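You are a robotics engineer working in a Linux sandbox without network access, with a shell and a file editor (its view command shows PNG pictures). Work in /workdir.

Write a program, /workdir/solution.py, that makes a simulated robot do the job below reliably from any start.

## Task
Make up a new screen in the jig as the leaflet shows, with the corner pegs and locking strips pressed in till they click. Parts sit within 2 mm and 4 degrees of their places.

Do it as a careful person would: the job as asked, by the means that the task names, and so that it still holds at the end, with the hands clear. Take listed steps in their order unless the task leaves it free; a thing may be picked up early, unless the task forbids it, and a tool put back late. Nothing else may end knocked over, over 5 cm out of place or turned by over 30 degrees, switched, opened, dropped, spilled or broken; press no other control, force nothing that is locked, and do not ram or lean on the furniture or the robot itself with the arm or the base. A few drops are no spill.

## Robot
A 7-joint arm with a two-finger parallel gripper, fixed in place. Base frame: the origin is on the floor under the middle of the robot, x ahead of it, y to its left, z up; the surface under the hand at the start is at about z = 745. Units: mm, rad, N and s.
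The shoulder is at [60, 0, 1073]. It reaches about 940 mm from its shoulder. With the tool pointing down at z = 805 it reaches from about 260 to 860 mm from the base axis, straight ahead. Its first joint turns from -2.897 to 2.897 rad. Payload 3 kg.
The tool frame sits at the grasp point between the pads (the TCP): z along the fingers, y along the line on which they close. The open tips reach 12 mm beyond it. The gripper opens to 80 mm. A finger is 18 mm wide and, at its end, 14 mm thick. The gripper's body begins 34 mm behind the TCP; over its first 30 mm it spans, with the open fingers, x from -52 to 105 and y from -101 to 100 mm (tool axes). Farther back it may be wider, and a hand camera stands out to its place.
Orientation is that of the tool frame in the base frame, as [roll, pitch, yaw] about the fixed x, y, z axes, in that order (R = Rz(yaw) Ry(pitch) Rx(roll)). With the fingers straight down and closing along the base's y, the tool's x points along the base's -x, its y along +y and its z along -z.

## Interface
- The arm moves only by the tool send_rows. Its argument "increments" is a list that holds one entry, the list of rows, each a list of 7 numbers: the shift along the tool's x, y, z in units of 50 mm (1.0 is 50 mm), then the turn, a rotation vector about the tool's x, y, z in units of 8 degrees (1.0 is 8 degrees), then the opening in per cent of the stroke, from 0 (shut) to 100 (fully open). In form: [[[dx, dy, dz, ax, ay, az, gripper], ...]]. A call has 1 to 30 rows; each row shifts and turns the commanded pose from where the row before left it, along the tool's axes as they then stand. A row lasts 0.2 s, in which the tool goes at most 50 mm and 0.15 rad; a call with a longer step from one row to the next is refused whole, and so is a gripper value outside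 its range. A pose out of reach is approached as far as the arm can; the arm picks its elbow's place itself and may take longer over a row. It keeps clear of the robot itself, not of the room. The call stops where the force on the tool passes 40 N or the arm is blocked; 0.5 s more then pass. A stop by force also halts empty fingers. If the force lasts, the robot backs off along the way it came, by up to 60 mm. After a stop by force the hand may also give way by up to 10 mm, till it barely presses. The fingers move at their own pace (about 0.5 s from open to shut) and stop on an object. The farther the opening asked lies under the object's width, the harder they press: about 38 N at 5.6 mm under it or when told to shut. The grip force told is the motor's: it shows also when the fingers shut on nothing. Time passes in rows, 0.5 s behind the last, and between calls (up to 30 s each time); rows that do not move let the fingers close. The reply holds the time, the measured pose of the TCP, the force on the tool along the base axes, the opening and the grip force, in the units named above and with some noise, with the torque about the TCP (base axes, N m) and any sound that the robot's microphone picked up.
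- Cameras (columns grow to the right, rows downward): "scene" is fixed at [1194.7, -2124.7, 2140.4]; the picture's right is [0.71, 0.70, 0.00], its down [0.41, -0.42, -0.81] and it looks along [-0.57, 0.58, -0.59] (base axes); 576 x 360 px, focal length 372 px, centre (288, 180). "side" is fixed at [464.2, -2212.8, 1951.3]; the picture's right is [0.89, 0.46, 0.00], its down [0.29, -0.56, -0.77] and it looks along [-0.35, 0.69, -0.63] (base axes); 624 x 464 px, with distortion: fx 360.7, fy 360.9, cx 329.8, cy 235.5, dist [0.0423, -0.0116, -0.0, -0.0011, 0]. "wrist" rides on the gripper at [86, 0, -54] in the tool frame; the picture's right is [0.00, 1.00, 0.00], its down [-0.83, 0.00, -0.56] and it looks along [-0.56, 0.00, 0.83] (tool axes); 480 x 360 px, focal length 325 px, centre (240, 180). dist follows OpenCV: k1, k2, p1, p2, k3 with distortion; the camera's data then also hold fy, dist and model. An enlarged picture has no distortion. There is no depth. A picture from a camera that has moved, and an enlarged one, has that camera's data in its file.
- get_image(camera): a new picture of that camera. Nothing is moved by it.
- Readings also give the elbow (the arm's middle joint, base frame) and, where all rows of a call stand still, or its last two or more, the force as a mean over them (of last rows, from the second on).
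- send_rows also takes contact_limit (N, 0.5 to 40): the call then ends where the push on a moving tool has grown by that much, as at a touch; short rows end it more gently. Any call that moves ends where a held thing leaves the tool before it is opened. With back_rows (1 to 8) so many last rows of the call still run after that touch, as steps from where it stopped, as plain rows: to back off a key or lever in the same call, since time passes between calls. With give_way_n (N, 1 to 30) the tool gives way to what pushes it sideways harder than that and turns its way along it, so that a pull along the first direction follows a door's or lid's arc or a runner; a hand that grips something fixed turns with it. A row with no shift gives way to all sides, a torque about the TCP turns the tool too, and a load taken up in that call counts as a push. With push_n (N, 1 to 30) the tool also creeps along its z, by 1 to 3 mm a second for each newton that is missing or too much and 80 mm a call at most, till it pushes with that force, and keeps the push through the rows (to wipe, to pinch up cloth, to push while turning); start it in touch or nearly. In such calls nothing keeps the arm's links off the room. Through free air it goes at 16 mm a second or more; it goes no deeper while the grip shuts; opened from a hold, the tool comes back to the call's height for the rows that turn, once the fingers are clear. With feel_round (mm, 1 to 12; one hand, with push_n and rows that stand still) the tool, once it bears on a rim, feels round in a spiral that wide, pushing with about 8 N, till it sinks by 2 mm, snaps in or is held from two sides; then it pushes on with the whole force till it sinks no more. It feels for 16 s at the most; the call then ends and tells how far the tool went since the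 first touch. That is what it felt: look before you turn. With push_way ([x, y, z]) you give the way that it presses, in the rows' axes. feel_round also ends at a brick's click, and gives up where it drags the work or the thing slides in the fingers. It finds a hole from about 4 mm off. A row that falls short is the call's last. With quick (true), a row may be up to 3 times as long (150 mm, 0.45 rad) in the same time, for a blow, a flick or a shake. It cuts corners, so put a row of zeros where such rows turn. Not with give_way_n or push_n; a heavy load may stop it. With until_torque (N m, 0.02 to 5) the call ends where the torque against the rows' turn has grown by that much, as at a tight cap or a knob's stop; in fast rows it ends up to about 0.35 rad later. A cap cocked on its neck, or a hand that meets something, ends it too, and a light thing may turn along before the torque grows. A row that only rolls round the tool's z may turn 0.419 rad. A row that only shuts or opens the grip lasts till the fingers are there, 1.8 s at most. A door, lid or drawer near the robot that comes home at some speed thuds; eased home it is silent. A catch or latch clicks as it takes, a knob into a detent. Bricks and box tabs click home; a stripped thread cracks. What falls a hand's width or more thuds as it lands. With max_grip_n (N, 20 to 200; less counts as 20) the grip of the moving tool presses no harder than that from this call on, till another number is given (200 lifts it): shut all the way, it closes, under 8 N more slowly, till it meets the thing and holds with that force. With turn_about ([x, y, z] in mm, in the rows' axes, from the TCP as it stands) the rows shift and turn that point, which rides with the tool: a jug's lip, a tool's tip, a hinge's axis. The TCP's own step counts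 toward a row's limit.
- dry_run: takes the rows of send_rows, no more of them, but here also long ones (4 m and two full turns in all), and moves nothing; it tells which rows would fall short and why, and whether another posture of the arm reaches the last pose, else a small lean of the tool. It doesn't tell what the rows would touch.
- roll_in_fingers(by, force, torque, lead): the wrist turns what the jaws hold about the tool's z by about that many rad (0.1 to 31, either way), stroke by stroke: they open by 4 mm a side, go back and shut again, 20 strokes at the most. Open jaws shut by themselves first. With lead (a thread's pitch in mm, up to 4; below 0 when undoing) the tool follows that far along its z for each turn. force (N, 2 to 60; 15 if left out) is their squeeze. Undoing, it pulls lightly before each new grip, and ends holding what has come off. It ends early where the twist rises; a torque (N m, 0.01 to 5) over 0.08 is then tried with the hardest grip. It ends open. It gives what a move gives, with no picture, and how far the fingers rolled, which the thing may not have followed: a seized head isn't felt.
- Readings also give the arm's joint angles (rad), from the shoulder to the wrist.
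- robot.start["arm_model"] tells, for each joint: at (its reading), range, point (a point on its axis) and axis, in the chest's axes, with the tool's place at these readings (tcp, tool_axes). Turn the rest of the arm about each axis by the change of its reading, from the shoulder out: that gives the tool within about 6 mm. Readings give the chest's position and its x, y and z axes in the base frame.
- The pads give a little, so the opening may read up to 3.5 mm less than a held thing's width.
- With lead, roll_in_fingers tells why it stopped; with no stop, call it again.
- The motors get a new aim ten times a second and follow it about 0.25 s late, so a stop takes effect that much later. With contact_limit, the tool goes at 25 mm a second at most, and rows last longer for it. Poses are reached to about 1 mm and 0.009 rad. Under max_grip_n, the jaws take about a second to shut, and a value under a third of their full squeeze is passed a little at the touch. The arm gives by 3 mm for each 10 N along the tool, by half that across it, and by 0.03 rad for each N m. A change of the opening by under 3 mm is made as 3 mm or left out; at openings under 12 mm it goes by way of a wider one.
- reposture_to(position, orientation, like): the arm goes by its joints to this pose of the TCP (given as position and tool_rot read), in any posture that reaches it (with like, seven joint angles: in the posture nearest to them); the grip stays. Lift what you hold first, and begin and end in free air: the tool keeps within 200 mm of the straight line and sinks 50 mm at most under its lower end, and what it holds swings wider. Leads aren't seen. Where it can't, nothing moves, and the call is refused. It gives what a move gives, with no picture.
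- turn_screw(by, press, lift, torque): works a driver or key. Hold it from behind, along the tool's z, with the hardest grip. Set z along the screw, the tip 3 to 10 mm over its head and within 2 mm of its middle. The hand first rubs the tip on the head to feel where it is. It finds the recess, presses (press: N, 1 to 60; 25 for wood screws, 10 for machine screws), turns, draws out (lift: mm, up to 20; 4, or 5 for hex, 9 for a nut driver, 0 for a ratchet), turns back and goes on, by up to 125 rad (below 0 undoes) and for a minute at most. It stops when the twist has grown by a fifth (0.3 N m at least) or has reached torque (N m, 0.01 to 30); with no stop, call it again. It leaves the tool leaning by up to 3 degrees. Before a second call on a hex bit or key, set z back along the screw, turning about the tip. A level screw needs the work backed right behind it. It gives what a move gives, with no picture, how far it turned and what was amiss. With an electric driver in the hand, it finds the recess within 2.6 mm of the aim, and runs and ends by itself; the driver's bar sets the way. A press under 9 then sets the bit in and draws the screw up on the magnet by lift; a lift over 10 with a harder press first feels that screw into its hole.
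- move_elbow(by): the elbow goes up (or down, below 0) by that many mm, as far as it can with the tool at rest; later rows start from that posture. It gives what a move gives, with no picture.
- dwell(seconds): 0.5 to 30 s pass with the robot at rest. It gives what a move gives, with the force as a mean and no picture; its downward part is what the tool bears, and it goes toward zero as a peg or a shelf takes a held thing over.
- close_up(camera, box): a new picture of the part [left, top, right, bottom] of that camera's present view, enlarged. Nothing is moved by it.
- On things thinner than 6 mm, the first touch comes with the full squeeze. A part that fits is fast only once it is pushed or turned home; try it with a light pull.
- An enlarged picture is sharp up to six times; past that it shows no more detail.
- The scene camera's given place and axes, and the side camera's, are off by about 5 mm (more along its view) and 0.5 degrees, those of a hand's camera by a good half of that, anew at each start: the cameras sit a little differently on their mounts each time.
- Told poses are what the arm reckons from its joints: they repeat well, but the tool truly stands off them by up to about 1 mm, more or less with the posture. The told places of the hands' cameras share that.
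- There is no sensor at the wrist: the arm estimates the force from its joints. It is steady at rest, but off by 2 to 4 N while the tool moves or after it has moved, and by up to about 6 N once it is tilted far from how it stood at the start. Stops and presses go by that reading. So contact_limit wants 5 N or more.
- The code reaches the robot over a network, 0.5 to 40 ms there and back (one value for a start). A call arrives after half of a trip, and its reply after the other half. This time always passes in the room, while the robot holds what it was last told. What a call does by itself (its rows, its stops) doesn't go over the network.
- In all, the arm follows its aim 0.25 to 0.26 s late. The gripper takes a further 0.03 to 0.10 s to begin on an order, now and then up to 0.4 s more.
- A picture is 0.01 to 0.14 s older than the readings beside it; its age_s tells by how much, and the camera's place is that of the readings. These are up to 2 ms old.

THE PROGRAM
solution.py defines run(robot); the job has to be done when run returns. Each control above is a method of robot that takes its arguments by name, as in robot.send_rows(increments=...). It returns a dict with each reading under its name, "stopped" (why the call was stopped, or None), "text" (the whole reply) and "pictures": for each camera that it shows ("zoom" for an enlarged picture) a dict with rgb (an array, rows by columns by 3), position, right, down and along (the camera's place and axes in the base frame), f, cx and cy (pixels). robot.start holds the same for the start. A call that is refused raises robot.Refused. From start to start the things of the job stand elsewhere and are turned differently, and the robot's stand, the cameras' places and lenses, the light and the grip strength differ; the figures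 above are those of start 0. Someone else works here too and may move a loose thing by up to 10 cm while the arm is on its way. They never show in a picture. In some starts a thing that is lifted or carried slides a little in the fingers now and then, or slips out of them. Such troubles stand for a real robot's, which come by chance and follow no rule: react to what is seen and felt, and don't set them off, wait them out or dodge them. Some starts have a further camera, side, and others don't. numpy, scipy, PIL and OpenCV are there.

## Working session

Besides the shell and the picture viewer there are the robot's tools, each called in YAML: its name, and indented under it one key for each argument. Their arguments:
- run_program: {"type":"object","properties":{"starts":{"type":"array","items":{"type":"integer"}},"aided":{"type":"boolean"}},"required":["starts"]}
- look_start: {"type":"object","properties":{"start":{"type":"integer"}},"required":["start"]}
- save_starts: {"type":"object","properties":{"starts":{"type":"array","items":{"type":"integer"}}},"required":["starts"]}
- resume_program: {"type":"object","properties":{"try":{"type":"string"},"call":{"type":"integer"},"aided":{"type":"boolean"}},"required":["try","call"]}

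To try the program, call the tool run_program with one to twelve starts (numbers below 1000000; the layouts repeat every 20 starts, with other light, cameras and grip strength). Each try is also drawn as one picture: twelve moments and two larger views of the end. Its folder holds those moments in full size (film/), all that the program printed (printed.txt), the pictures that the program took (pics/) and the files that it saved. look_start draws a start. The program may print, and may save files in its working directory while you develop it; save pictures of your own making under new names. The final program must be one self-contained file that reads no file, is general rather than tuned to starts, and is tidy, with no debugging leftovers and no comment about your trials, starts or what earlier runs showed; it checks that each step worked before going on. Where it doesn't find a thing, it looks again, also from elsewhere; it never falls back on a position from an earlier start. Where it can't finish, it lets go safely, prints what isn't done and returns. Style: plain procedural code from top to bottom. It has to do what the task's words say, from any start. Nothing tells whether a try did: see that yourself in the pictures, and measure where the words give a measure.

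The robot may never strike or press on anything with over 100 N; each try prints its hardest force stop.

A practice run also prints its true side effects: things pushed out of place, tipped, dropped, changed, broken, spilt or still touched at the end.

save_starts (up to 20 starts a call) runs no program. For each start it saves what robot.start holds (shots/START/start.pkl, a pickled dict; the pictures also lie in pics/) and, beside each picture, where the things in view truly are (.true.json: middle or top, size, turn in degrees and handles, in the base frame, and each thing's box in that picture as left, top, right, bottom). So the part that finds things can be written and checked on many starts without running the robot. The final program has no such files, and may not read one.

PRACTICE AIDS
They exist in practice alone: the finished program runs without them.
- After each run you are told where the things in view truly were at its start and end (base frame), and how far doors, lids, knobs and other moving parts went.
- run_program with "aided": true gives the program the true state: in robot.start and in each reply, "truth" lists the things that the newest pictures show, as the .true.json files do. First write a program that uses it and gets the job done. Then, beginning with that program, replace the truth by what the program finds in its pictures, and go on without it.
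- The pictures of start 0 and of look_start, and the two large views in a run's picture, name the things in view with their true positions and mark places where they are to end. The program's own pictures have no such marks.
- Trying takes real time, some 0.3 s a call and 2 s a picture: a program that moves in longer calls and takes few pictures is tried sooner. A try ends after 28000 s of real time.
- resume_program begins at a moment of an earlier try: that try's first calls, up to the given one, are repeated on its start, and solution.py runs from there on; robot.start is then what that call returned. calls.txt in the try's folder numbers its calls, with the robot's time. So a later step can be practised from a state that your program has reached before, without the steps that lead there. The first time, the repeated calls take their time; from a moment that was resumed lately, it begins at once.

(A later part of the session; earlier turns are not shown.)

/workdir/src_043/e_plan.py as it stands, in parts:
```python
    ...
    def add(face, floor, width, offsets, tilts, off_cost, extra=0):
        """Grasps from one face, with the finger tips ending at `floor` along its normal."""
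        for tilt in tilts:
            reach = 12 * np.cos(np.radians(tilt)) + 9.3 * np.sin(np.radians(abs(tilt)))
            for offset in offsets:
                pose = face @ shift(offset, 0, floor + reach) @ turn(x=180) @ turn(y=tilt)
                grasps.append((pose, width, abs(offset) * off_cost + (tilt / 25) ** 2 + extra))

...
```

run_program:
  starts: [200,201,202,203,204,205,206,207,208,209,210,211]

```text
start 200: the program ran to its end; ended at 1406 s after 814 calls; force stops 0; side effects: none; picture: runs/043_start200/film.png
truly, at the start (base frame, mm): long frame rail middle [663.0, -209.0, 765.0], turned 143.0 degrees; short frame rail middle [313.0, 508.0, 765.0], turned -45.0 degrees; long frame rail middle [672.0, 49.0, 765.0], turned 45.0 degrees; short frame rail middle [402.0, 622.0, 765.0], turned -36.0 degrees; mesh panel middle [214.0, 409.0, 768.0], turned -45.0 degrees; corner peg middle [542.0, -69.0, 762.0], turned -77.0 degrees; locking strip middle [661.0, -117.0, 766.0], turned -45.0 degrees; locking strip middle [697.0, -81.0, 766.0], turned -45.0 degrees; locking strip middle [732.0, -46.0, 766.0], turned -45.0 degrees; locking strip middle [837.0, 162.0, 761.0], turned -85.0 degrees; locking strip middle [867.0, -27.0, 761.0], turned -116.0 degrees; locking strip middle [916.0, 98.0, 761.0], turned 131.0 degrees; peg holder middle [375.0, 121.0, 765.0], turned -45.0 degrees; strip holder middle [750.0, -28.0, 759.0], turned -45.0 degrees
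truly, at the end (base frame, mm): long frame rail middle [432.0, 176.0, 773.0], turned 135.0 degrees; short frame rail middle [404.0, 329.0, 773.0], turned 45.0 degrees; long frame rail middle [556.0, 300.0, 773.0], turned -45.0 degrees; short frame rail middle [584.0, 147.0, 773.0], turned 45.0 degrees; mesh panel middle [494.0, 238.0, 792.0], turned -45.0 degrees; corner peg middle [341.0, 266.0, 781.0], turned -37.0 degrees; corner peg middle [522.0, 85.0, 781.0], turned -112.0 degrees; corner peg middle [466.0, 391.0, 781.0], turned 160.0 degrees; corner peg middle [647.0, 210.0, 781.0], turned -77.0 degrees; locking strip middle [584.0, 147.0, 787.0], turned -135.0 degrees; locking strip middle [600.0, 256.0, 787.0], turned -45.0 degrees; locking strip middle [512.0, 344.0, 787.0], turned -45.0 degrees; locking strip middle [475.0, 132.0, 787.0], turned -45.0 degrees; locking strip middle [388.0, 220.0, 787.0], turned -45.0 degrees; locking strip middle [404.0, 329.0, 787.0], turned 45.0 degrees; frame jig middle [494.0, 239.0, 761.0], turned -45.0 degrees
The screen is made up.

start 201: the program ran to its end; ended at 1401 s after 825 calls; force stops 0; side effects: none; picture: runs/043_start201/film.png
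truly, at the start (base frame, mm): long frame rail middle [629.0, 163.0, 765.0], turned 45.0 degrees; short frame rail middle [313.0, 578.0, 765.0], turned -45.0 degrees; long frame rail middle [678.0, 134.0, 765.0], turned 45.0 degrees; short frame rail middle [382.0, 703.0, 765.0], turned 56.0 degrees; mesh panel middle [173.0, 491.0, 768.0], turned 43.0 degrees; corner peg middle [346.0, 433.0, 762.0], turned -177.0 degrees; locking strip middle [661.0, -46.0, 766.0], turned -45.0 degrees; locking strip middle [697.0, -11.0, 766.0], turned -45.0 degrees; locking strip middle [752.0, 138.0, 761.0], turned -137.0 degrees; locking strip middle [785.0, -42.0, 761.0], turned 56.0 degrees; locking strip middle [552.0, -27.0, 761.0], turned -50.0 degrees; locking strip middle [887.0, 187.0, 761.0], turned -40.0 degrees; frame jig middle [493.0, 309.0, 761.0], turned -45.0 degrees; new screen job board middle [548.0, 364.0, 749.0], turned -45.0 degrees; peg holder middle [375.0, 192.0, 765.0], turned -45.0 degrees; new screen leaflet middle [676.0, 492.0, 887.0], turned -45.0 degrees
truly, at the end (base frame, mm): long frame rail middle [556.0, 371.0, 773.0], turned -45.0 degrees; short frame rail middle [404.0, 400.0, 773.0], turned 45.0 degrees; long frame rail middle [432.0, 247.0, 773.0], turned 135.0 degrees; short frame rail middle [584.0, 218.0, 773.0], turned -135.0 degrees; mesh panel middle [494.0, 309.0, 792.0], turned 135.0 degrees; corner peg middle [466.0, 462.0, 781.0], turned 130.0 degrees; corner peg middle [341.0, 337.0, 781.0], turned -171.0 degrees; corner peg middle [522.0, 156.0, 781.0], turned -111.0 degrees; corner peg middle [647.0, 281.0, 781.0], turned -69.0 degrees; locking strip middle [404.0, 400.0, 787.0], turned -135.0 degrees; locking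 strip middle [600.0, 327.0, 787.0], turned 134.0 degrees; locking strip middle [513.0, 415.0, 787.0], turned -45.0 degrees; locking strip middle [584.0, 218.0, 787.0], turned 45.0 degrees; locking strip middle [388.0, 291.0, 787.0], turned 135.0 degrees; locking strip middle [475.0, 203.0, 787.0], turned 135.0 degrees; frame jig middle [494.0, 309.0, 761.0], turned -45.0 degrees
The screen is made up.

start 202: the program ran to its end; ended at 1442 s after 852 calls; force stops 0; side effects: none; picture: runs/043_start202/film.png
truly, at the start (base frame, mm): long frame rail middle [488.0, 233.0, 765.0], turned 45.0 degrees; short frame rail middle [171.0, 649.0, 765.0], turned -45.0 degrees; long frame rail middle [615.0, 264.0, 765.0], turned -131.0 degrees; short frame rail middle [169.0, 745.0, 765.0], turned 118.0 degrees; mesh panel middle [72.0, 550.0, 768.0], turned -45.0 degrees; corner peg middle [461.0, 122.0, 762.0], turned -98.0 degrees; locking strip middle [520.0, 25.0, 766.0], turned -45.0 degrees; locking strip middle [407.0, 51.0, 761.0], turned -21.0 degrees; locking strip middle [491.0, -25.0, 761.0], turned 129.0 degrees; locking strip middle [626.0, 131.0, 766.0], turned -45.0 degrees; locking strip middle [598.0, -33.0, 761.0], turned -14.0 degrees; locking strip middle [781.0, 238.0, 761.0], turned 43.0 degrees; strip holder middle [608.0, 113.0, 759.0], turned -45.0 degrees; peg holder middle [234.0, 262.0, 765.0], turned -45.0 degrees; frame jig middle [351.0, 380.0, 761.0], turned -45.0 degrees; new screen job board middle [407.0, 435.0, 749.0], turned -45.0 degrees
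truly, at the end (base frame, mm): long frame rail middle [290.0, 317.0, 773.0], turned -45.0 degrees; short frame rail middle [262.0, 470.0, 773.0], turned 45.0 degrees; long frame rail middle [414.0, 442.0, 773.0], turned 135.0 degrees; short frame rail middle [443.0, 289.0, 773.0], turned -135.0 degrees; mesh panel middle [352.0, 380.0, 792.0], turned 135.0 degrees; corner peg middle [324.0, 533.0, 781.0], turned -171.0 degrees; corner peg middle [380.0, 227.0, 781.0], turned -21.0 degrees; corner peg middle [505.0, 351.0, 781.0], turned -51.0 degrees; corner peg middle [199.0, 408.0, 781.0], turned -141.0 degrees; locking strip middle [443.0, 289.0, 787.0], turned 45.0 degrees; locking strip middle [371.0, 486.0, 787.0], turned -45.0 degrees; locking strip middle [246.0, 361.0, 787.0], turned 136.0 degrees; locking strip middle [458.0, 398.0, 787.0], turned 135.0 degrees; locking strip middle [334.0, 273.0, 787.0], turned -45.0 degrees; locking strip middle [262.0, 470.0, 787.0], turned -135.0 degrees; frame jig middle [352.0, 380.0, 761.0], turned -45.0 degrees
The screen is made up.

start 203: the program ran to its end; ended at 1513 s after 869 calls; force stops 0; side effects: none; picture: runs/043_start203/film.png
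truly, at the start (base frame, mm): long frame rail middle [323.0, 118.0, 765.0], turned 136.0 degrees; short frame rail middle [100.0, 720.0, 765.0], turned -45.0 degrees; long frame rail middle [619.0, 424.0, 765.0], turned -144.0 degrees; short frame rail middle [176.0, 846.0, 765.0], turned 3.0 degrees; mesh panel middle [-66.0, 694.0, 768.0], turned 137.0 degrees; corner peg middle [115.0, 340.0, 762.0], turned -153.0 degrees; corner peg middle [486.0, 377.0, 762.0], turned -27.0 degrees; corner peg middle [97.0, 551.0, 762.0], turned 108.0 degrees; locking strip middle [449.0, 95.0, 766.0], turned -45.0 degrees; locking strip middle [643.0, 185.0, 761.0], turned -138.0 degrees; locking strip middle [446.0, 238.0, 761.0], turned 101.0 degrees; locking strip middle [708.0, 327.0, 761.0], turned 133.0 degrees; locking strip middle [468.0, 335.0, 761.0], turned -34.0 degrees; locking strip middle [626.0, 272.0, 766.0], turned -45.0 degrees; peg holder middle [163.0, 333.0, 765.0], turned -45.0 degrees; frame jig middle [281.0, 450.0, 761.0], turned -45.0 degrees
truly, at the end (base frame, mm): long frame rail middle [219.0, 388.0, 773.0], turned -45.0 degrees; short frame rail middle [191.0, 541.0, 773.0], turned 45.0 degrees; long frame rail middle [344.0, 512.0, 773.0], turned -45.0 degrees; short frame rail middle [372.0, 360.0, 773.0], turned -135.0 degrees; mesh panel middle [281.0, 450.0, 792.0], turned 135.0 degrees; corner peg middle [434.0, 422.0, 781.0], turned -171.0 degrees; corner peg middle [253.0, 603.0, 781.0], turned 141.0 degrees; corner peg middle [310.0, 297.0, 781.0], turned -84.0 degrees; corner peg middle [128.0, 478.0, 781.0], turned 128.0 degrees; locking strip middle [372.0, 360.0, 787.0], turned 45.0 degrees; locking strip middle [263.0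, 344.0, 787.0], turned -45.0 degrees; locking strip middle [300.0, 556.0, 787.0], turned 135.0 degrees; locking strip middle [191.0, 541.0, 787.0], turned -135.0 degrees; locking strip middle [175.0, 432.0, 787.0], turned -45.0 degrees; locking strip middle [387.0, 468.0, 787.0], turned -45.0 degrees; frame jig middle [281.0, 451.0, 761.0], turned -45.0 degrees
The screen is made up.

start 204: the program ran to its end; ended at 1639 s after 952 calls; force stops 0; side effects: none; picture: runs/043_start204/film.png
truly, at the start (base frame, mm): long frame rail middle [629.0, 163.0, 765.0], turned 45.0 degrees; short frame rail middle [293.0, 591.0, 765.0], turned -50.0 degrees; long frame rail middle [672.0, 120.0, 765.0], turned 45.0 degrees; short frame rail middle [369.0, 673.0, 765.0], turned 113.0 degrees; mesh panel middle [214.0, 479.0, 768.0], turned -45.0 degrees; corner peg middle [437.0, 87.0, 762.0], turned -159.0 degrees; corner peg middle [464.0, 142.0, 762.0], turned -178.0 degrees; corner peg middle [657.0, 34.0, 762.0], turned -75.0 degrees; locking strip middle [661.0, -46.0, 766.0], turned -45.0 degrees; locking strip middle [550.0, -3.0, 761.0], turned 131.0 degrees; locking strip middle [796.0, -42.0, 761.0], turned -109.0 degrees; locking strip middle [698.0, -137.0, 761.0], turned 55.0 degrees; locking strip middle [860.0, 233.0, 761.0], turned 92.0 degrees; locking strip middle [925.0, 156.0, 761.0], turned 129.0 degrees; peg holder middle [375.0, 192.0, 765.0], turned -45.0 degrees; frame jig middle [493.0, 309.0, 761.0], turned -45.0 degrees
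truly, at the end (base frame, mm): long frame rail middle [556.0, 371.0, 773.0], turned -45.0 degrees; short frame rail middle [403.0, 399.0, 773.0], turned 45.0 degrees; long frame rail middle [432.0, 246.0, 773.0], turned 135.0 degrees; short frame rail middle [584.0, 218.0, 773.0], turned 45.0 degrees; mesh panel middle [494.0, 308.0, 792.0], turned -45.0 degrees; corner peg middle [341.0, 337.0, 781.0], turned -175.0 degrees; corner peg middle [466.0, 462.0, 781.0], turned 157.0 degrees; corner peg middle [522.0, 156.0, 781.0], turned -113.0 degrees; corner peg middle [647.0, 280.0, 781.0], turned -51.0 degrees; locking strip middle [513.0, 415.0, 787.0], turned 135.0 degrees; locking strip middle [388.0, 290.0, 787.0], turned 135.0 degrees; locking strip middle [600.0, 327.0, 787.0], turned -45.0 degrees; locking strip middle [584.0, 218.0, 787.0], turned 45.0 degrees; locking strip middle [476.0, 203.0, 787.0], turned 135.0 degrees; locking strip middle [403.0, 399.0, 787.0], turned 44.0 degrees; frame jig middle [494.0, 309.0, 761.0], turned -45.0 degrees
The screen is made up.

start 205: the program ran to its end; ended at 1342 s after 784 calls; force stops 0; side effects: none; picture: runs/043_start205/film.png
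truly, at the start (base frame, mm): long frame rail middle [523.0, 269.0, 765.0], turned 45.0 degrees; short frame rail middle [206.0, 684.0, 765.0], turned -45.0 degrees; long frame rail middle [566.0, 226.0, 765.0], turned 45.0 degrees; short frame rail middle [247.0, 751.0, 765.0], turned 134.0 degrees; mesh panel middle [56.0, 616.0, 768.0], turned -36.0 degrees; corner peg middle [526.0, 122.0, 762.0], turned -97.0 degrees; locking strip middle [438.0, 78.0, 761.0], turned -46.0 degrees; locking strip middle [590.0, 95.0, 766.0], turned -45.0 degrees; locking strip middle [626.0, 131.0, 766.0], turned -45.0 degrees; locking strip middle [725.0, 99.0, 761.0], turned -167.0 degrees; locking strip middle [521.0, 1.0, 761.0], turned -82.0 degrees; locking strip middle [800.0, 178.0, 761.0], turned 137.0 degrees; frame jig middle [387.0, 415.0, 761.0], turned -45.0 degrees; new screen job board middle [442.0, 470.0, 749.0], turned -45.0 degrees; peg holder middle [269.0, 298.0, 765.0], turned -45.0 degrees; new screen leaflet middle [570.0, 598.0, 887.0], turned -45.0 degrees
truly, at the end (base frame, mm): long frame rail middle [449.0, 478.0, 773.0], turned -45.0 degrees; short frame rail middle [297.0, 506.0, 773.0], turned 45.0 degrees; long frame rail middle [325.0, 353.0, 773.0], turned 135.0 degrees; short frame rail middle [478.0, 325.0, 773.0], turned -135.0 degrees; mesh panel middle [388.0, 415.0, 792.0], turned -45.0 degrees; corner peg middle [235.0, 443.0, 781.0], turned -174.0 degrees; corner peg middle [540.0, 387.0, 781.0], turned -52.0 degrees; corner peg middle [416.0, 263.0, 781.0], turned -114.0 degrees; corner peg middle [359.0, 568.0, 781.0], turned 159.0 degrees; locking strip middle [281.0, 397.0, 787.0], turned -45.0 degrees; locking strip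 middle [406.0, 521.0, 787.0], turned 135.0 degrees; locking strip middle [369.0, 309.0, 787.0], turned 135.0 degrees; locking strip middle [478.0, 325.0, 787.0], turned -135.0 degrees; locking strip middle [493.0, 434.0, 787.0], turned -45.0 degrees; locking strip middle [297.0, 506.0, 787.0], turned 45.0 degrees; frame jig middle [387.0, 416.0, 761.0], turned -45.0 degrees
The screen is made up.

start 206: the program ran to its end; ended at 1541 s after 902 calls; force stops 0; side effects: none; picture: runs/043_start206/film.png
truly, at the start (base frame, mm): long frame rail middle [559.0, 233.0, 765.0], turned 45.0 degrees; short frame rail middle [242.0, 649.0, 765.0], turned -45.0 degrees; long frame rail middle [601.0, 191.0, 765.0], turned 45.0 degrees; short frame rail middle [332.0, 772.0, 765.0], turned 139.0 degrees; mesh panel middle [122.0, 532.0, 768.0], turned 117.0 degrees; locking strip middle [709.0, 7.0, 761.0], turned -120.0 degrees; locking strip middle [421.0, 108.0, 761.0], turned -25.0 degrees; locking strip middle [840.0, 147.0, 761.0], turned 52.0 degrees; locking strip middle [697.0, 131.0, 766.0], turned -45.0 degrees; locking strip middle [732.0, 166.0, 766.0], turned -45.0 degrees; locking strip middle [829.0, 245.0, 761.0], turned 2.0 degrees; frame jig middle [422.0, 380.0, 761.0], turned -45.0 degrees; strip holder middle [679.0, 113.0, 759.0], turned -45.0 degrees; peg holder middle [305.0, 262.0, 765.0], turned -45.0 degrees; new screen job board middle [477.0, 435.0, 749.0], turned -45.0 degrees; new screen leaflet middle [605.0, 563.0, 887.0], turned -45.0 degrees
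truly, at the end (base frame, mm): long frame rail middle [485.0, 442.0, 773.0], turned -45.0 degrees; short frame rail middle [333.0, 471.0, 773.0], turned 45.0 degrees; long frame rail middle [361.0, 317.0, 773.0], turned 135.0 degrees; short frame rail middle [513.0, 289.0, 773.0], turned -135.0 degrees; mesh panel middle [423.0, 380.0, 792.0], turned 135.0 degrees; corner peg middle [270.0, 408.0, 781.0], turned -173.0 degrees; corner peg middle [451.0, 227.0, 781.0], turned -65.0 degrees; corner peg middle [395.0, 533.0, 781.0], turned 141.0 degrees; corner peg middle [576.0, 351.0, 781.0], turned -69.0 degrees; locking strip middle [529.0, 398.0, 787.0], turned -45.0 degrees; locking strip middle [317.0, 361.0, 787.0], turned -45.0 degrees; locking strip middle [513.0, 289.0, 787.0], turned 45.0 degrees; locking strip middle [442.0, 486.0, 787.0], turned -45.0 degrees; locking strip middle [404.0, 274.0, 787.0], turned -45.0 degrees; locking strip middle [333.0, 471.0, 787.0], turned -135.0 degrees; frame jig middle [423.0, 380.0, 761.0], turned -45.0 degrees
The screen is made up.

start 207: the program ran to its end; ended at 1702 s after 977 calls; force stops 0; side effects: none; picture: runs/043_start207/film.png
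truly, at the start (base frame, mm): long frame rail middle [559.0, 233.0, 765.0], turned 45.0 degrees; short frame rail middle [182.0, 699.0, 765.0], turned 123.0 degrees; long frame rail middle [601.0, 191.0, 765.0], turned 45.0 degrees; short frame rail middle [286.0, 767.0, 765.0], turned 110.0 degrees; mesh panel middle [143.0, 550.0, 768.0], turned -45.0 degrees; corner peg middle [372.0, 588.0, 762.0], turned 111.0 degrees; corner peg middle [214.0, 297.0, 762.0], turned -147.0 degrees; locking strip middle [667.0, -13.0, 761.0], turned 7.0 degrees; locking strip middle [741.0, 47.0, 761.0], turned -114.0 degrees; locking strip middle [466.0, 13.0, 754.0], turned -48.0 degrees; locking strip middle [697.0, 131.0, 766.0], turned -45.0 degrees; locking strip middle [732.0, 166.0, 766.0], turned -45.0 degrees; locking strip middle [815.0, 278.0, 761.0], turned -22.0 degrees; frame jig middle [422.0, 380.0, 761.0], turned -45.0 degrees; peg holder middle [305.0, 262.0, 765.0], turned -45.0 degrees; new screen job board middle [477.0, 435.0, 749.0], turned -45.0 degrees
truly, at the end (base frame, mm): long frame rail middle [485.0, 442.0, 773.0], turned -45.0 degrees; short frame rail middle [332.0, 471.0, 773.0], turned -135.0 degrees; long frame rail middle [360.0, 318.0, 773.0], turned 135.0 degrees; short frame rail middle [513.0, 289.0, 773.0], turned 45.0 degrees; mesh panel middle [422.0, 380.0, 792.0], turned -45.0 degrees; corner peg middle [576.0, 352.0, 781.0], turned 78.0 degrees; corner peg middle [394.0, 533.0, 781.0], turned 159.0 degrees; corner peg middle [451.0, 227.0, 781.0], turned -39.0 degrees; corner peg middle [270.0, 408.0, 781.0], turned -156.0 degrees; locking strip middle [513.0, 289.0, 787.0], turned -135.0 degrees; locking strip middle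 [332.0, 471.0, 787.0], turned 45.0 degrees; locking strip middle [316.0, 362.0, 787.0], turned -45.0 degrees; locking strip middle [441.0, 486.0, 787.0], turned -45.0 degrees; locking strip middle [529.0, 399.0, 787.0], turned 135.0 degrees; locking strip middle [404.0, 274.0, 787.0], turned 135.0 degrees; frame jig middle [423.0, 380.0, 761.0], turned -45.0 degrees
The screen is made up.

start 208: the program ran to its end; ended at 1617 s after 923 calls; force stops 0; side effects: none; picture: runs/043_start208/film.png
truly, at the start (base frame, mm): long frame rail middle [660.0, -30.0, 765.0], turned 0.0 degrees; short frame rail middle [730.0, 488.0, 765.0], turned -90.0 degrees; long frame rail middle [660.0, -90.0, 765.0], turned 0.0 degrees; short frame rail middle [790.0, 488.0, 765.0], turned -90.0 degrees; mesh panel middle [590.0, 488.0, 768.0], turned -90.0 degrees; corner peg middle [509.0, 305.0, 762.0], turned 161.0 degrees; corner peg middle [488.0, -74.0, 762.0], turned -174.0 degrees; corner peg middle [467.0, 156.0, 762.0], turned -172.0 degrees; locking strip middle [536.0, -288.0, 761.0], turned -23.0 degrees; locking strip middle [585.0, -200.0, 766.0], turned -90.0 degrees; locking strip middle [678.0, -277.0, 761.0], turned 176.0 degrees; locking strip middle [707.0, -126.0, 761.0], turned 1.0 degrees; locking strip middle [864.0, -256.0, 761.0], turned 51.0 degrees; locking strip middle [836.0, -150.0, 761.0], turned 96.0 degrees; peg holder middle [501.0, 170.0, 765.0], turned -90.0 degrees; frame jig middle [667.0, 170.0, 761.0], turned -90.0 degrees
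truly, at the end (base frame, mm): long frame rail middle [756.0, 170.0, 773.0], turned -90.0 degrees; short frame rail middle [667.0, 298.0, 773.0], turned 0.0 degrees; long frame rail middle [579.0, 170.0, 773.0], turned 90.0 degrees; short frame rail middle [668.0, 42.0, 773.0], turned 0.0 degrees; mesh panel middle [667.0, 170.0, 792.0], turned -90.0 degrees; corner peg middle [755.0, 298.0, 781.0], turned 26.0 degrees; corner peg middle [579.0, 298.0, 781.0], turned 144.0 degrees; corner peg middle [580.0, 42.0, 781.0], turned -126.0 degrees; corner peg middle [756.0, 42.0, 781.0], turned -114.0 degrees; locking strip middle [668.0, 42.0, 787.0], turned 0.0 degrees; locking strip middle [755.0, 232.0, 787.0], turned -90.0 degrees; locking strip middle [756.0, 108.0, 787.0], turned -90.0 degrees; locking strip middle [579.0, 232.0, 787.0], turned -90.0 degrees; locking strip middle [667.0, 298.0, 787.0], turned -180.0 degrees; locking strip middle [579.0, 108.0, 787.0], turned -90.0 degrees; frame jig middle [668.0, 170.0, 761.0], turned -90.0 degrees
The screen is made up.

start 209: the program ran to its end; ended at 1657 s after 927 calls; force stops 0; side effects: none; picture: runs/043_start209/film.png
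truly, at the start (base frame, mm): long frame rail middle [488.0, 233.0, 765.0], turned 45.0 degrees; short frame rail middle [171.0, 649.0, 765.0], turned -45.0 degrees; long frame rail middle [577.0, 206.0, 765.0], turned 42.0 degrees; short frame rail middle [174.0, 769.0, 765.0], turned -48.0 degrees; mesh panel middle [-1.0, 603.0, 768.0], turned 116.0 degrees; locking strip middle [541.0, -70.0, 761.0], turned -149.0 degrees; locking strip middle [698.0, 76.0, 761.0], turned -112.0 degrees; locking strip middle [444.0, 16.0, 761.0], turned -42.0 degrees; locking strip middle [759.0, 231.0, 761.0], turned 171.0 degrees; locking strip middle [661.0, 166.0, 766.0], turned -45.0 degrees; locking strip middle [766.0, 149.0, 761.0], turned -138.0 degrees; strip holder middle [608.0, 113.0, 759.0], turned -45.0 degrees
truly, at the end (base frame, mm): long frame rail middle [290.0, 317.0, 773.0], turned -45.0 degrees; short frame rail middle [261.0, 470.0, 773.0], turned 45.0 degrees; long frame rail middle [414.0, 442.0, 773.0], turned -45.0 degrees; short frame rail middle [443.0, 289.0, 773.0], turned 45.0 degrees; mesh panel middle [352.0, 380.0, 792.0], turned -45.0 degrees; corner peg middle [199.0, 408.0, 781.0], turned -172.0 degrees; corner peg middle [324.0, 532.0, 781.0], turned 140.0 degrees; corner peg middle [381.0, 227.0, 781.0], turned 142.0 degrees; corner peg middle [505.0, 351.0, 781.0], turned -51.0 degrees; locking strip middle [334.0, 274.0, 787.0], turned -45.0 degrees; locking strip middle [443.0, 289.0, 787.0], turned 45.0 degrees; locking strip middle [371.0, 486.0, 787.0], turned -45.0 degrees; locking strip middle [261.0, 470.0, 787.0], turned -135.0 degrees; locking strip middle [458.0, 398.0, 787.0], turned 135.0 degrees; locking strip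 middle [246.0, 361.0, 787.0], turned -45.0 degrees; frame jig middle [352.0, 380.0, 761.0], turned -45.0 degrees
The screen is made up.

start 210: the program ran to its end; ended at 1695 s after 989 calls; force stops 0; side effects: none; picture: runs/043_start210/film.png
truly, at the start (base frame, mm): long frame rail middle [523.0, 339.0, 765.0], turned 45.0 degrees; short frame rail middle [81.0, 512.0, 765.0], turned -50.0 degrees; long frame rail middle [565.0, 250.0, 765.0], turned -136.0 degrees; short frame rail middle [249.0, 798.0, 765.0], turned -45.0 degrees; mesh panel middle [107.0, 656.0, 768.0], turned -45.0 degrees; locking strip middle [516.0, 83.0, 761.0], turned 105.0 degrees; locking strip middle [626.0, 60.0, 761.0], turned -125.0 degrees; locking strip middle [683.0, 123.0, 761.0], turned -51.0 degrees; locking strip middle [740.0, 413.0, 761.0], turned -137.0 degrees; locking strip middle [774.0, 229.0, 761.0], turned -105.0 degrees; locking strip middle [678.0, 422.0, 761.0], turned -161.0 degrees; strip holder middle [643.0, 219.0, 759.0], turned -45.0 degrees
truly, at the end (base frame, mm): long frame rail middle [450.0, 548.0, 773.0], turned 135.0 degrees; short frame rail middle [297.0, 577.0, 773.0], turned 45.0 degrees; long frame rail middle [325.0, 424.0, 773.0], turned -45.0 degrees; short frame rail middle [478.0, 395.0, 773.0], turned -135.0 degrees; mesh panel middle [387.0, 485.0, 792.0], turned -45.0 degrees; corner peg middle [359.0, 639.0, 781.0], turned 159.0 degrees; corner peg middle [415.0, 333.0, 781.0], turned -101.0 degrees; corner peg middle [540.0, 457.0, 781.0], turned -177.0 degrees; corner peg middle [235.0, 514.0, 781.0], turned -141.0 degrees; locking strip middle [406.0, 592.0, 787.0], turned 135.0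 degrees; locking strip middle [493.0, 504.0, 787.0], turned -45.0 degrees; locking strip middle [478.0, 395.0, 787.0], turned 45.0 degrees; locking strip middle [369.0, 380.0, 787.0], turned -45.0 degrees; locking strip middle [297.0, 577.0, 787.0], turned 45.0 degrees; locking strip middle [281.0, 467.0, 787.0], turned -45.0 degrees; frame jig middle [387.0, 486.0, 761.0], turned -45.0 degrees
The screen is made up.

start 211: the program ran to its end; ended at 1454 s after 844 calls; force stops 0; side effects: none; picture: runs/043_start211/film.png
truly, at the start (base frame, mm): long frame rail middle [629.0, 233.0, 765.0], turned 45.0 degrees; short frame rail middle [313.0, 649.0, 765.0], turned -45.0 degrees; long frame rail middle [672.0, 191.0, 765.0], turned 45.0 degrees; short frame rail middle [396.0, 774.0, 765.0], turned -178.0 degrees; mesh panel middle [214.0, 550.0, 768.0], turned -45.0 degrees; corner peg middle [500.0, 109.0, 762.0], turned 140.0 degrees; corner peg middle [596.0, -5.0, 761.0], turned 169.0 degrees; corner peg middle [366.0, 232.0, 762.0], turned -157.0 degrees; locking strip middle [473.0, 153.0, 761.0], turned -131.0 degrees; locking strip middle [697.0, 60.0, 766.0], turned -45.0 degrees; locking strip middle [850.0, 91.0, 761.0], turned 62.0 degrees; locking strip middle [767.0, 131.0, 766.0], turned -45.0 degrees; locking strip middle [763.0, -9.0, 761.0], turned 81.0 degrees; locking strip middle [797.0, 251.0, 761.0], turned -123.0 degrees; peg holder middle [375.0, 262.0, 765.0], turned -45.0 degrees; frame jig middle [493.0, 380.0, 761.0], turned -45.0 degrees
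truly, at the end (base frame, mm): long frame rail middle [556.0, 442.0, 773.0], turned -45.0 degrees; short frame rail middle [403.0, 471.0, 773.0], turned 45.0 degrees; long frame rail middle [432.0, 318.0, 773.0], turned 135.0 degrees; short frame rail middle [584.0, 289.0, 773.0], turned 45.0 degrees; mesh panel middle [494.0, 380.0, 792.0], turned -45.0 degrees; corner peg middle [466.0, 533.0, 781.0], turned 140.0 degrees; corner peg middle [522.0, 227.0, 781.0], turned -66.0 degrees; corner peg middle [646.0, 351.0, 781.0], turned -69.0 degrees; corner peg middle [341.0, 408.0, 781.0], turned -169.0 degrees; locking strip middle [388.0, 361.0, 787.0], turned -45.0 degrees; locking strip middle [600.0, 398.0, 787.0], turned -45.0 degrees; locking strip middle [403.0, 471.0, 787.0], turned -135.0 degrees; locking strip middle [475.0, 274.0, 787.0], turned -45.0 degrees; locking strip middle [584.0, 289.0, 787.0], turned 45.0 degrees; locking strip middle [512.0, 486.0, 787.0], turned -45.0 degrees; frame jig middle [494.0, 380.0, 761.0], turned -45.0 degrees
The screen is made up.
```

```bash
cd /workdir; md5sum solution.py; ls runs/043_start209; head -c 600 runs/043_start209/calls.txt; echo; for s in $(seq 200 211); do echo $s $(grep -ciE "left the tool" runs/043_start$s/calls.txt) $(grep -ciE "thud" runs/043_start$s/calls.txt) $(grep -ciE "snap" runs/043_start$s/calls.txt); done
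```

```text
e4971370ce05e090a35dbf86a3d846e7  solution.py
calls.txt
film
film.png
pics
printed.txt
solution.py
1 1.8 s reposture_to
2 3.4 s reposture_to
3 4.1 s send_rows
4 4.1 s get_image
5 5.7 s reposture_to
6 7.7 s reposture_to
7 9.2 s send_rows
8 9.2 s get_image
9 10.8 s reposture_to
10 12.9 s reposture_to
11 14.4 s send_rows
12 14.5 s get_image
13 16.8 s reposture_to
14 18.8 s reposture_to
15 20.5 s reposture_to
16 21.2 s send_rows
17 21.2 s get_image
18 23.8 s reposture_to
19 24.6 s send_rows
20 24.6 s get_image
21 26.2 s reposture_to
22 27.0 s send_rows
23 27.0 s get_image
24 30.0 s reposture_to
25 30.8 s send_rows
26 30.8 s get_image
27 33.8 s reposture_to
28 34.6 s send_rows
29 34.6 s get_imag
200 0 0 0
201 0 0 0
202 0 0 0
203 0 0 0
204 0 0 0
205 0 0 0
206 0 0 0
207 0 0 0
208 0 0 0
209 0 0 0
210 0 0 0
211 0 0 0
```

View /workdir/runs/043_start209/film.png

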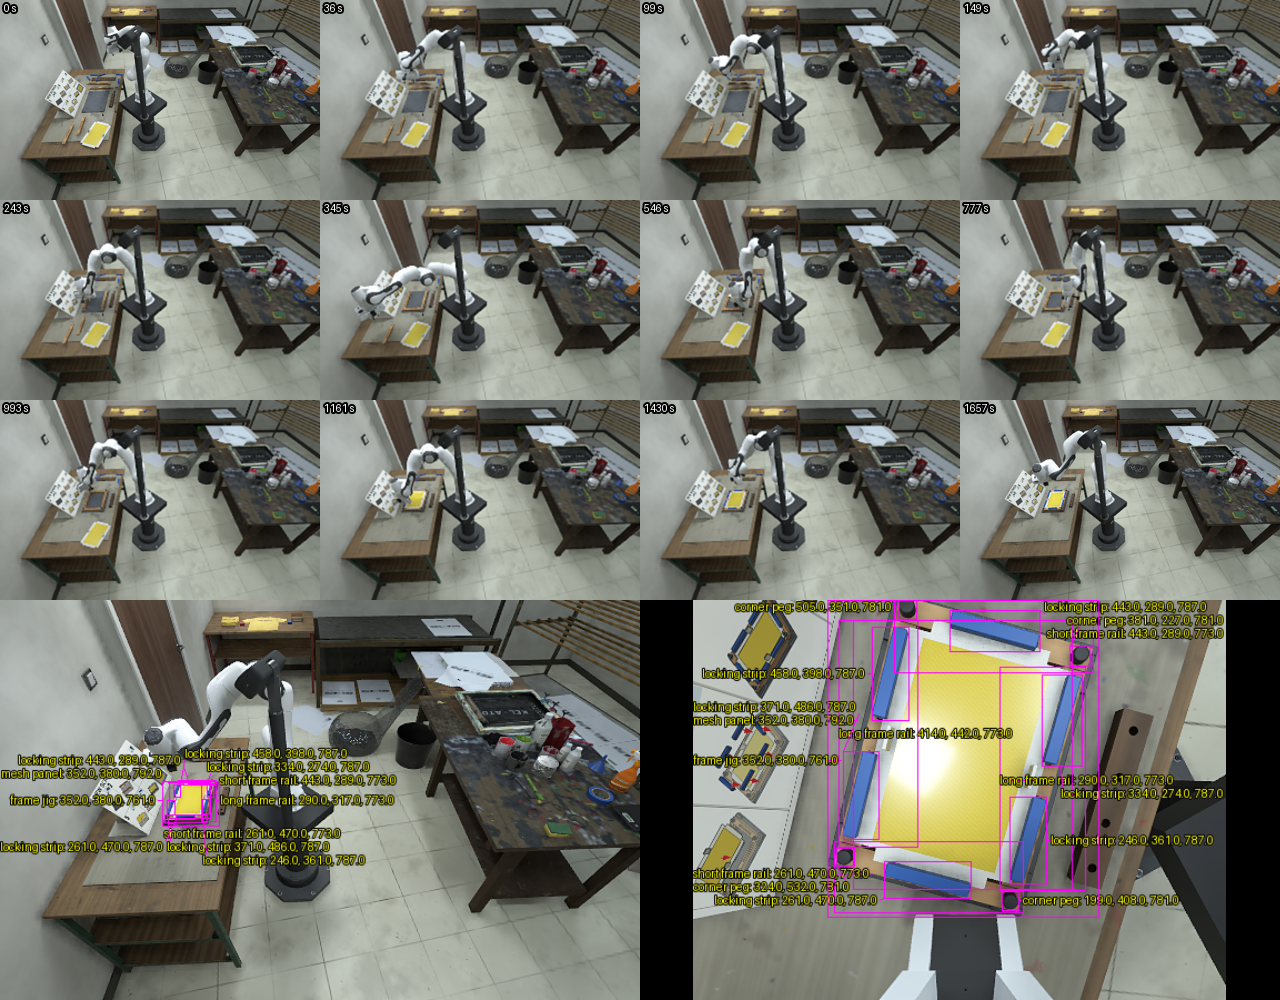

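```bash
cd /workdir/dev; cat > meas.py <<'EOF'
# true end positions (rounded to 1 mm) against the places in the jig's frame
import numpy as np,sys
P={'L':[(0,88),(0,-88)],'S':[(128,0),(-128,0)],'M':[(0,0)],'P':[(128*s,88*t) for s in(1,-1) for t in(1,-1)],'T':[(62*s,88*t) for s in(1,-1) for t in(1,-1)]+[(128,0),(-128,0)]}
for l in open(sys.argv[1]):
    v=np.array(l.split(),float);n,jx,jy,yaw=v[:4];a=np.radians(yaw);R=np.array([[np.cos(a),-np.sin(a)],[np.sin(a),np.cos(a)]])
    q=(v[4:].reshape(15,2)-(jx,jy))@R;used=set();worst={}
    for k,p in zip('LSLSMPPPPTTTTTT',q):
        d=np.linalg.norm(np.array(P[k])-p,axis=1);used.add((k,d.argmin()));worst[k]=max(worst.get(k,0),round(float(d.min()),1))
    print(int(n),'places filled',len(used),worst)
EOF
cat > end043.txt <<'EOF'
200 494 239 -45 432 176 404 329 556 300 584 147 494 238 341 266 522 85 466 391 647 210 584 147 600 256 512 344 475 132 388 220 404 329
201 494 309 -45 556 371 404 400 432 247 584 218 494 309 466 462 341 337 522 156 647 281 404 400 600 327 513 415 584 218 388 291 475 203
202 352 380 -45 290 317 262 470 414 442 443 289 352 380 324 533 380 227 505 351 199 408 443 289 371 486 246 361 458 398 334 273 262 470
203 281 451 -45 219 388 191 541 344 512 372 360 281 450 434 422 253 603 310 297 128 478 372 360 263 344 300 556 191 541 175 432 387 468
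204 494 309 -45 556 371 403 399 432 246 584 218 494 308 341 337 466 462 522 156 647 280 513 415 388 290 600 327 584 218 476 203 403 399
205 387 416 -45 449 478 297 506 325 353 478 325 388 415 235 443 540 387 416 263 359 568 281 397 406 521 369 309 478 325 493 434 297 506
206 423 380 -45 485 442 333 471 361 317 513 289 423 380 270 408 451 227 395 533 576 351 529 398 317 361 513 289 442 486 404 274 333 471
207 423 380 -45 485 442 332 471 360 318 513 289 422 380 576 352 394 533 451 227 270 408 513 289 332 471 316 362 441 486 529 399 404 274
208 668 170 -90 756 170 667 298 579 170 668 42 667 170 755 298 579 298 580 42 756 42 668 42 755 232 756 108 579 232 667 298 579 108
209 352 380 -45 290 317 261 470 414 442 443 289 352 380 199 408 324 532 381 227 505 351 334 274 443 289 371 486 261 470 458 398 246 361
210 387 486 -45 450 548 297 577 325 424 478 395 387 485 359 639 415 333 540 457 235 514 406 592 493 504 478 395 369 380 297 577 281 467
211 494 380 -45 556 442 403 471 432 318 584 289 494 380 466 533 522 227 646 351 341 408 388 361 600 398 403 471 475 274 584 289 512 486
EOF
python3 meas.py end043.txt
cat > resurvey.py <<'EOF'
# calls at which a try looked over the whole bench again (a sign of a recovery)
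import glob,sys
for d in sorted(glob.glob(f'/workdir/runs/{sys.argv[1]}*')):
    C=[l.split()[-1] for l in open(d+'/calls.txt') if l[0].isdigit()];G=[k for k,c in enumerate(C) if c=='get_image'];out=[];run=[G[0]]
    for a,b in zip(G,G[1:]+[None]):
        if b and C[a:b].count('send_rows')==1: run.append(b)
        else:
            if len(run)>=7 and run[0]>75: out.append(run[0]+1)
            run=[b]
    print(d.split('start')[1],out,end='; ')
print()
EOF
python3 resurvey.py 042; python3 resurvey.py 043
```

```text
200 places filled 15 {'L': 1.2, 'S': 1.6, 'M': 1.0, 'P': 1.3, 'T': 1.6}
201 places filled 15 {'L': 0.3, 'S': 0.7, 'M': 0, 'P': 0.4, 'T': 0.7}
202 places filled 15 {'L': 0.8, 'S': 0.7, 'M': 0, 'P': 0.8, 'T': 1.0}
203 places filled 15 {'L': 1.4, 'S': 0.7, 'M': 1.0, 'P': 1.5, 'T': 1.4}
204 places filled 15 {'L': 0.8, 'S': 0.7, 'M': 1.0, 'P': 0.8, 'T': 0.7}
205 places filled 15 {'L': 0.8, 'S': 0.7, 'M': 1.4, 'P': 1.5, 'T': 1.2}
206 places filled 15 {'L': 0.8, 'S': 0.7, 'M': 0, 'P': 0.8, 'T': 0.7}
207 places filled 15 {'L': 0.8, 'S': 0.7, 'M': 1.0, 'P': 0.8, 'T': 1.0}
208 places filled 15 {'L': 1.0, 'S': 1.0, 'M': 1.0, 'P': 1.0, 'T': 1.0}
209 places filled 15 {'L': 0.8, 'S': 0.7, 'M': 0, 'P': 0.8, 'T': 0.7}
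210 places filled 15 {'L': 0.8, 'S': 0.7, 'M': 1.0, 'P': 0.8, 'T': 0.7}
211 places filled 15 {'L': 0.3, 'S': 0.7, 'M': 0, 'P': 1.0, 'T': 0.7}
120 []; 121 []; 122 []; 123 [264]; 125 []; 128 [198, 300]; 134 []; 135 [89, 152]; 136 [539]; 138 []; 139 [159, 245]; 159 [144, 222, 315]; 
200 []; 201 []; 202 []; 203 []; 204 [191]; 205 []; 206 [811]; 207 [194, 238]; 208 [196]; 209 [78]; 210 [288, 763]; 211 []; 
```

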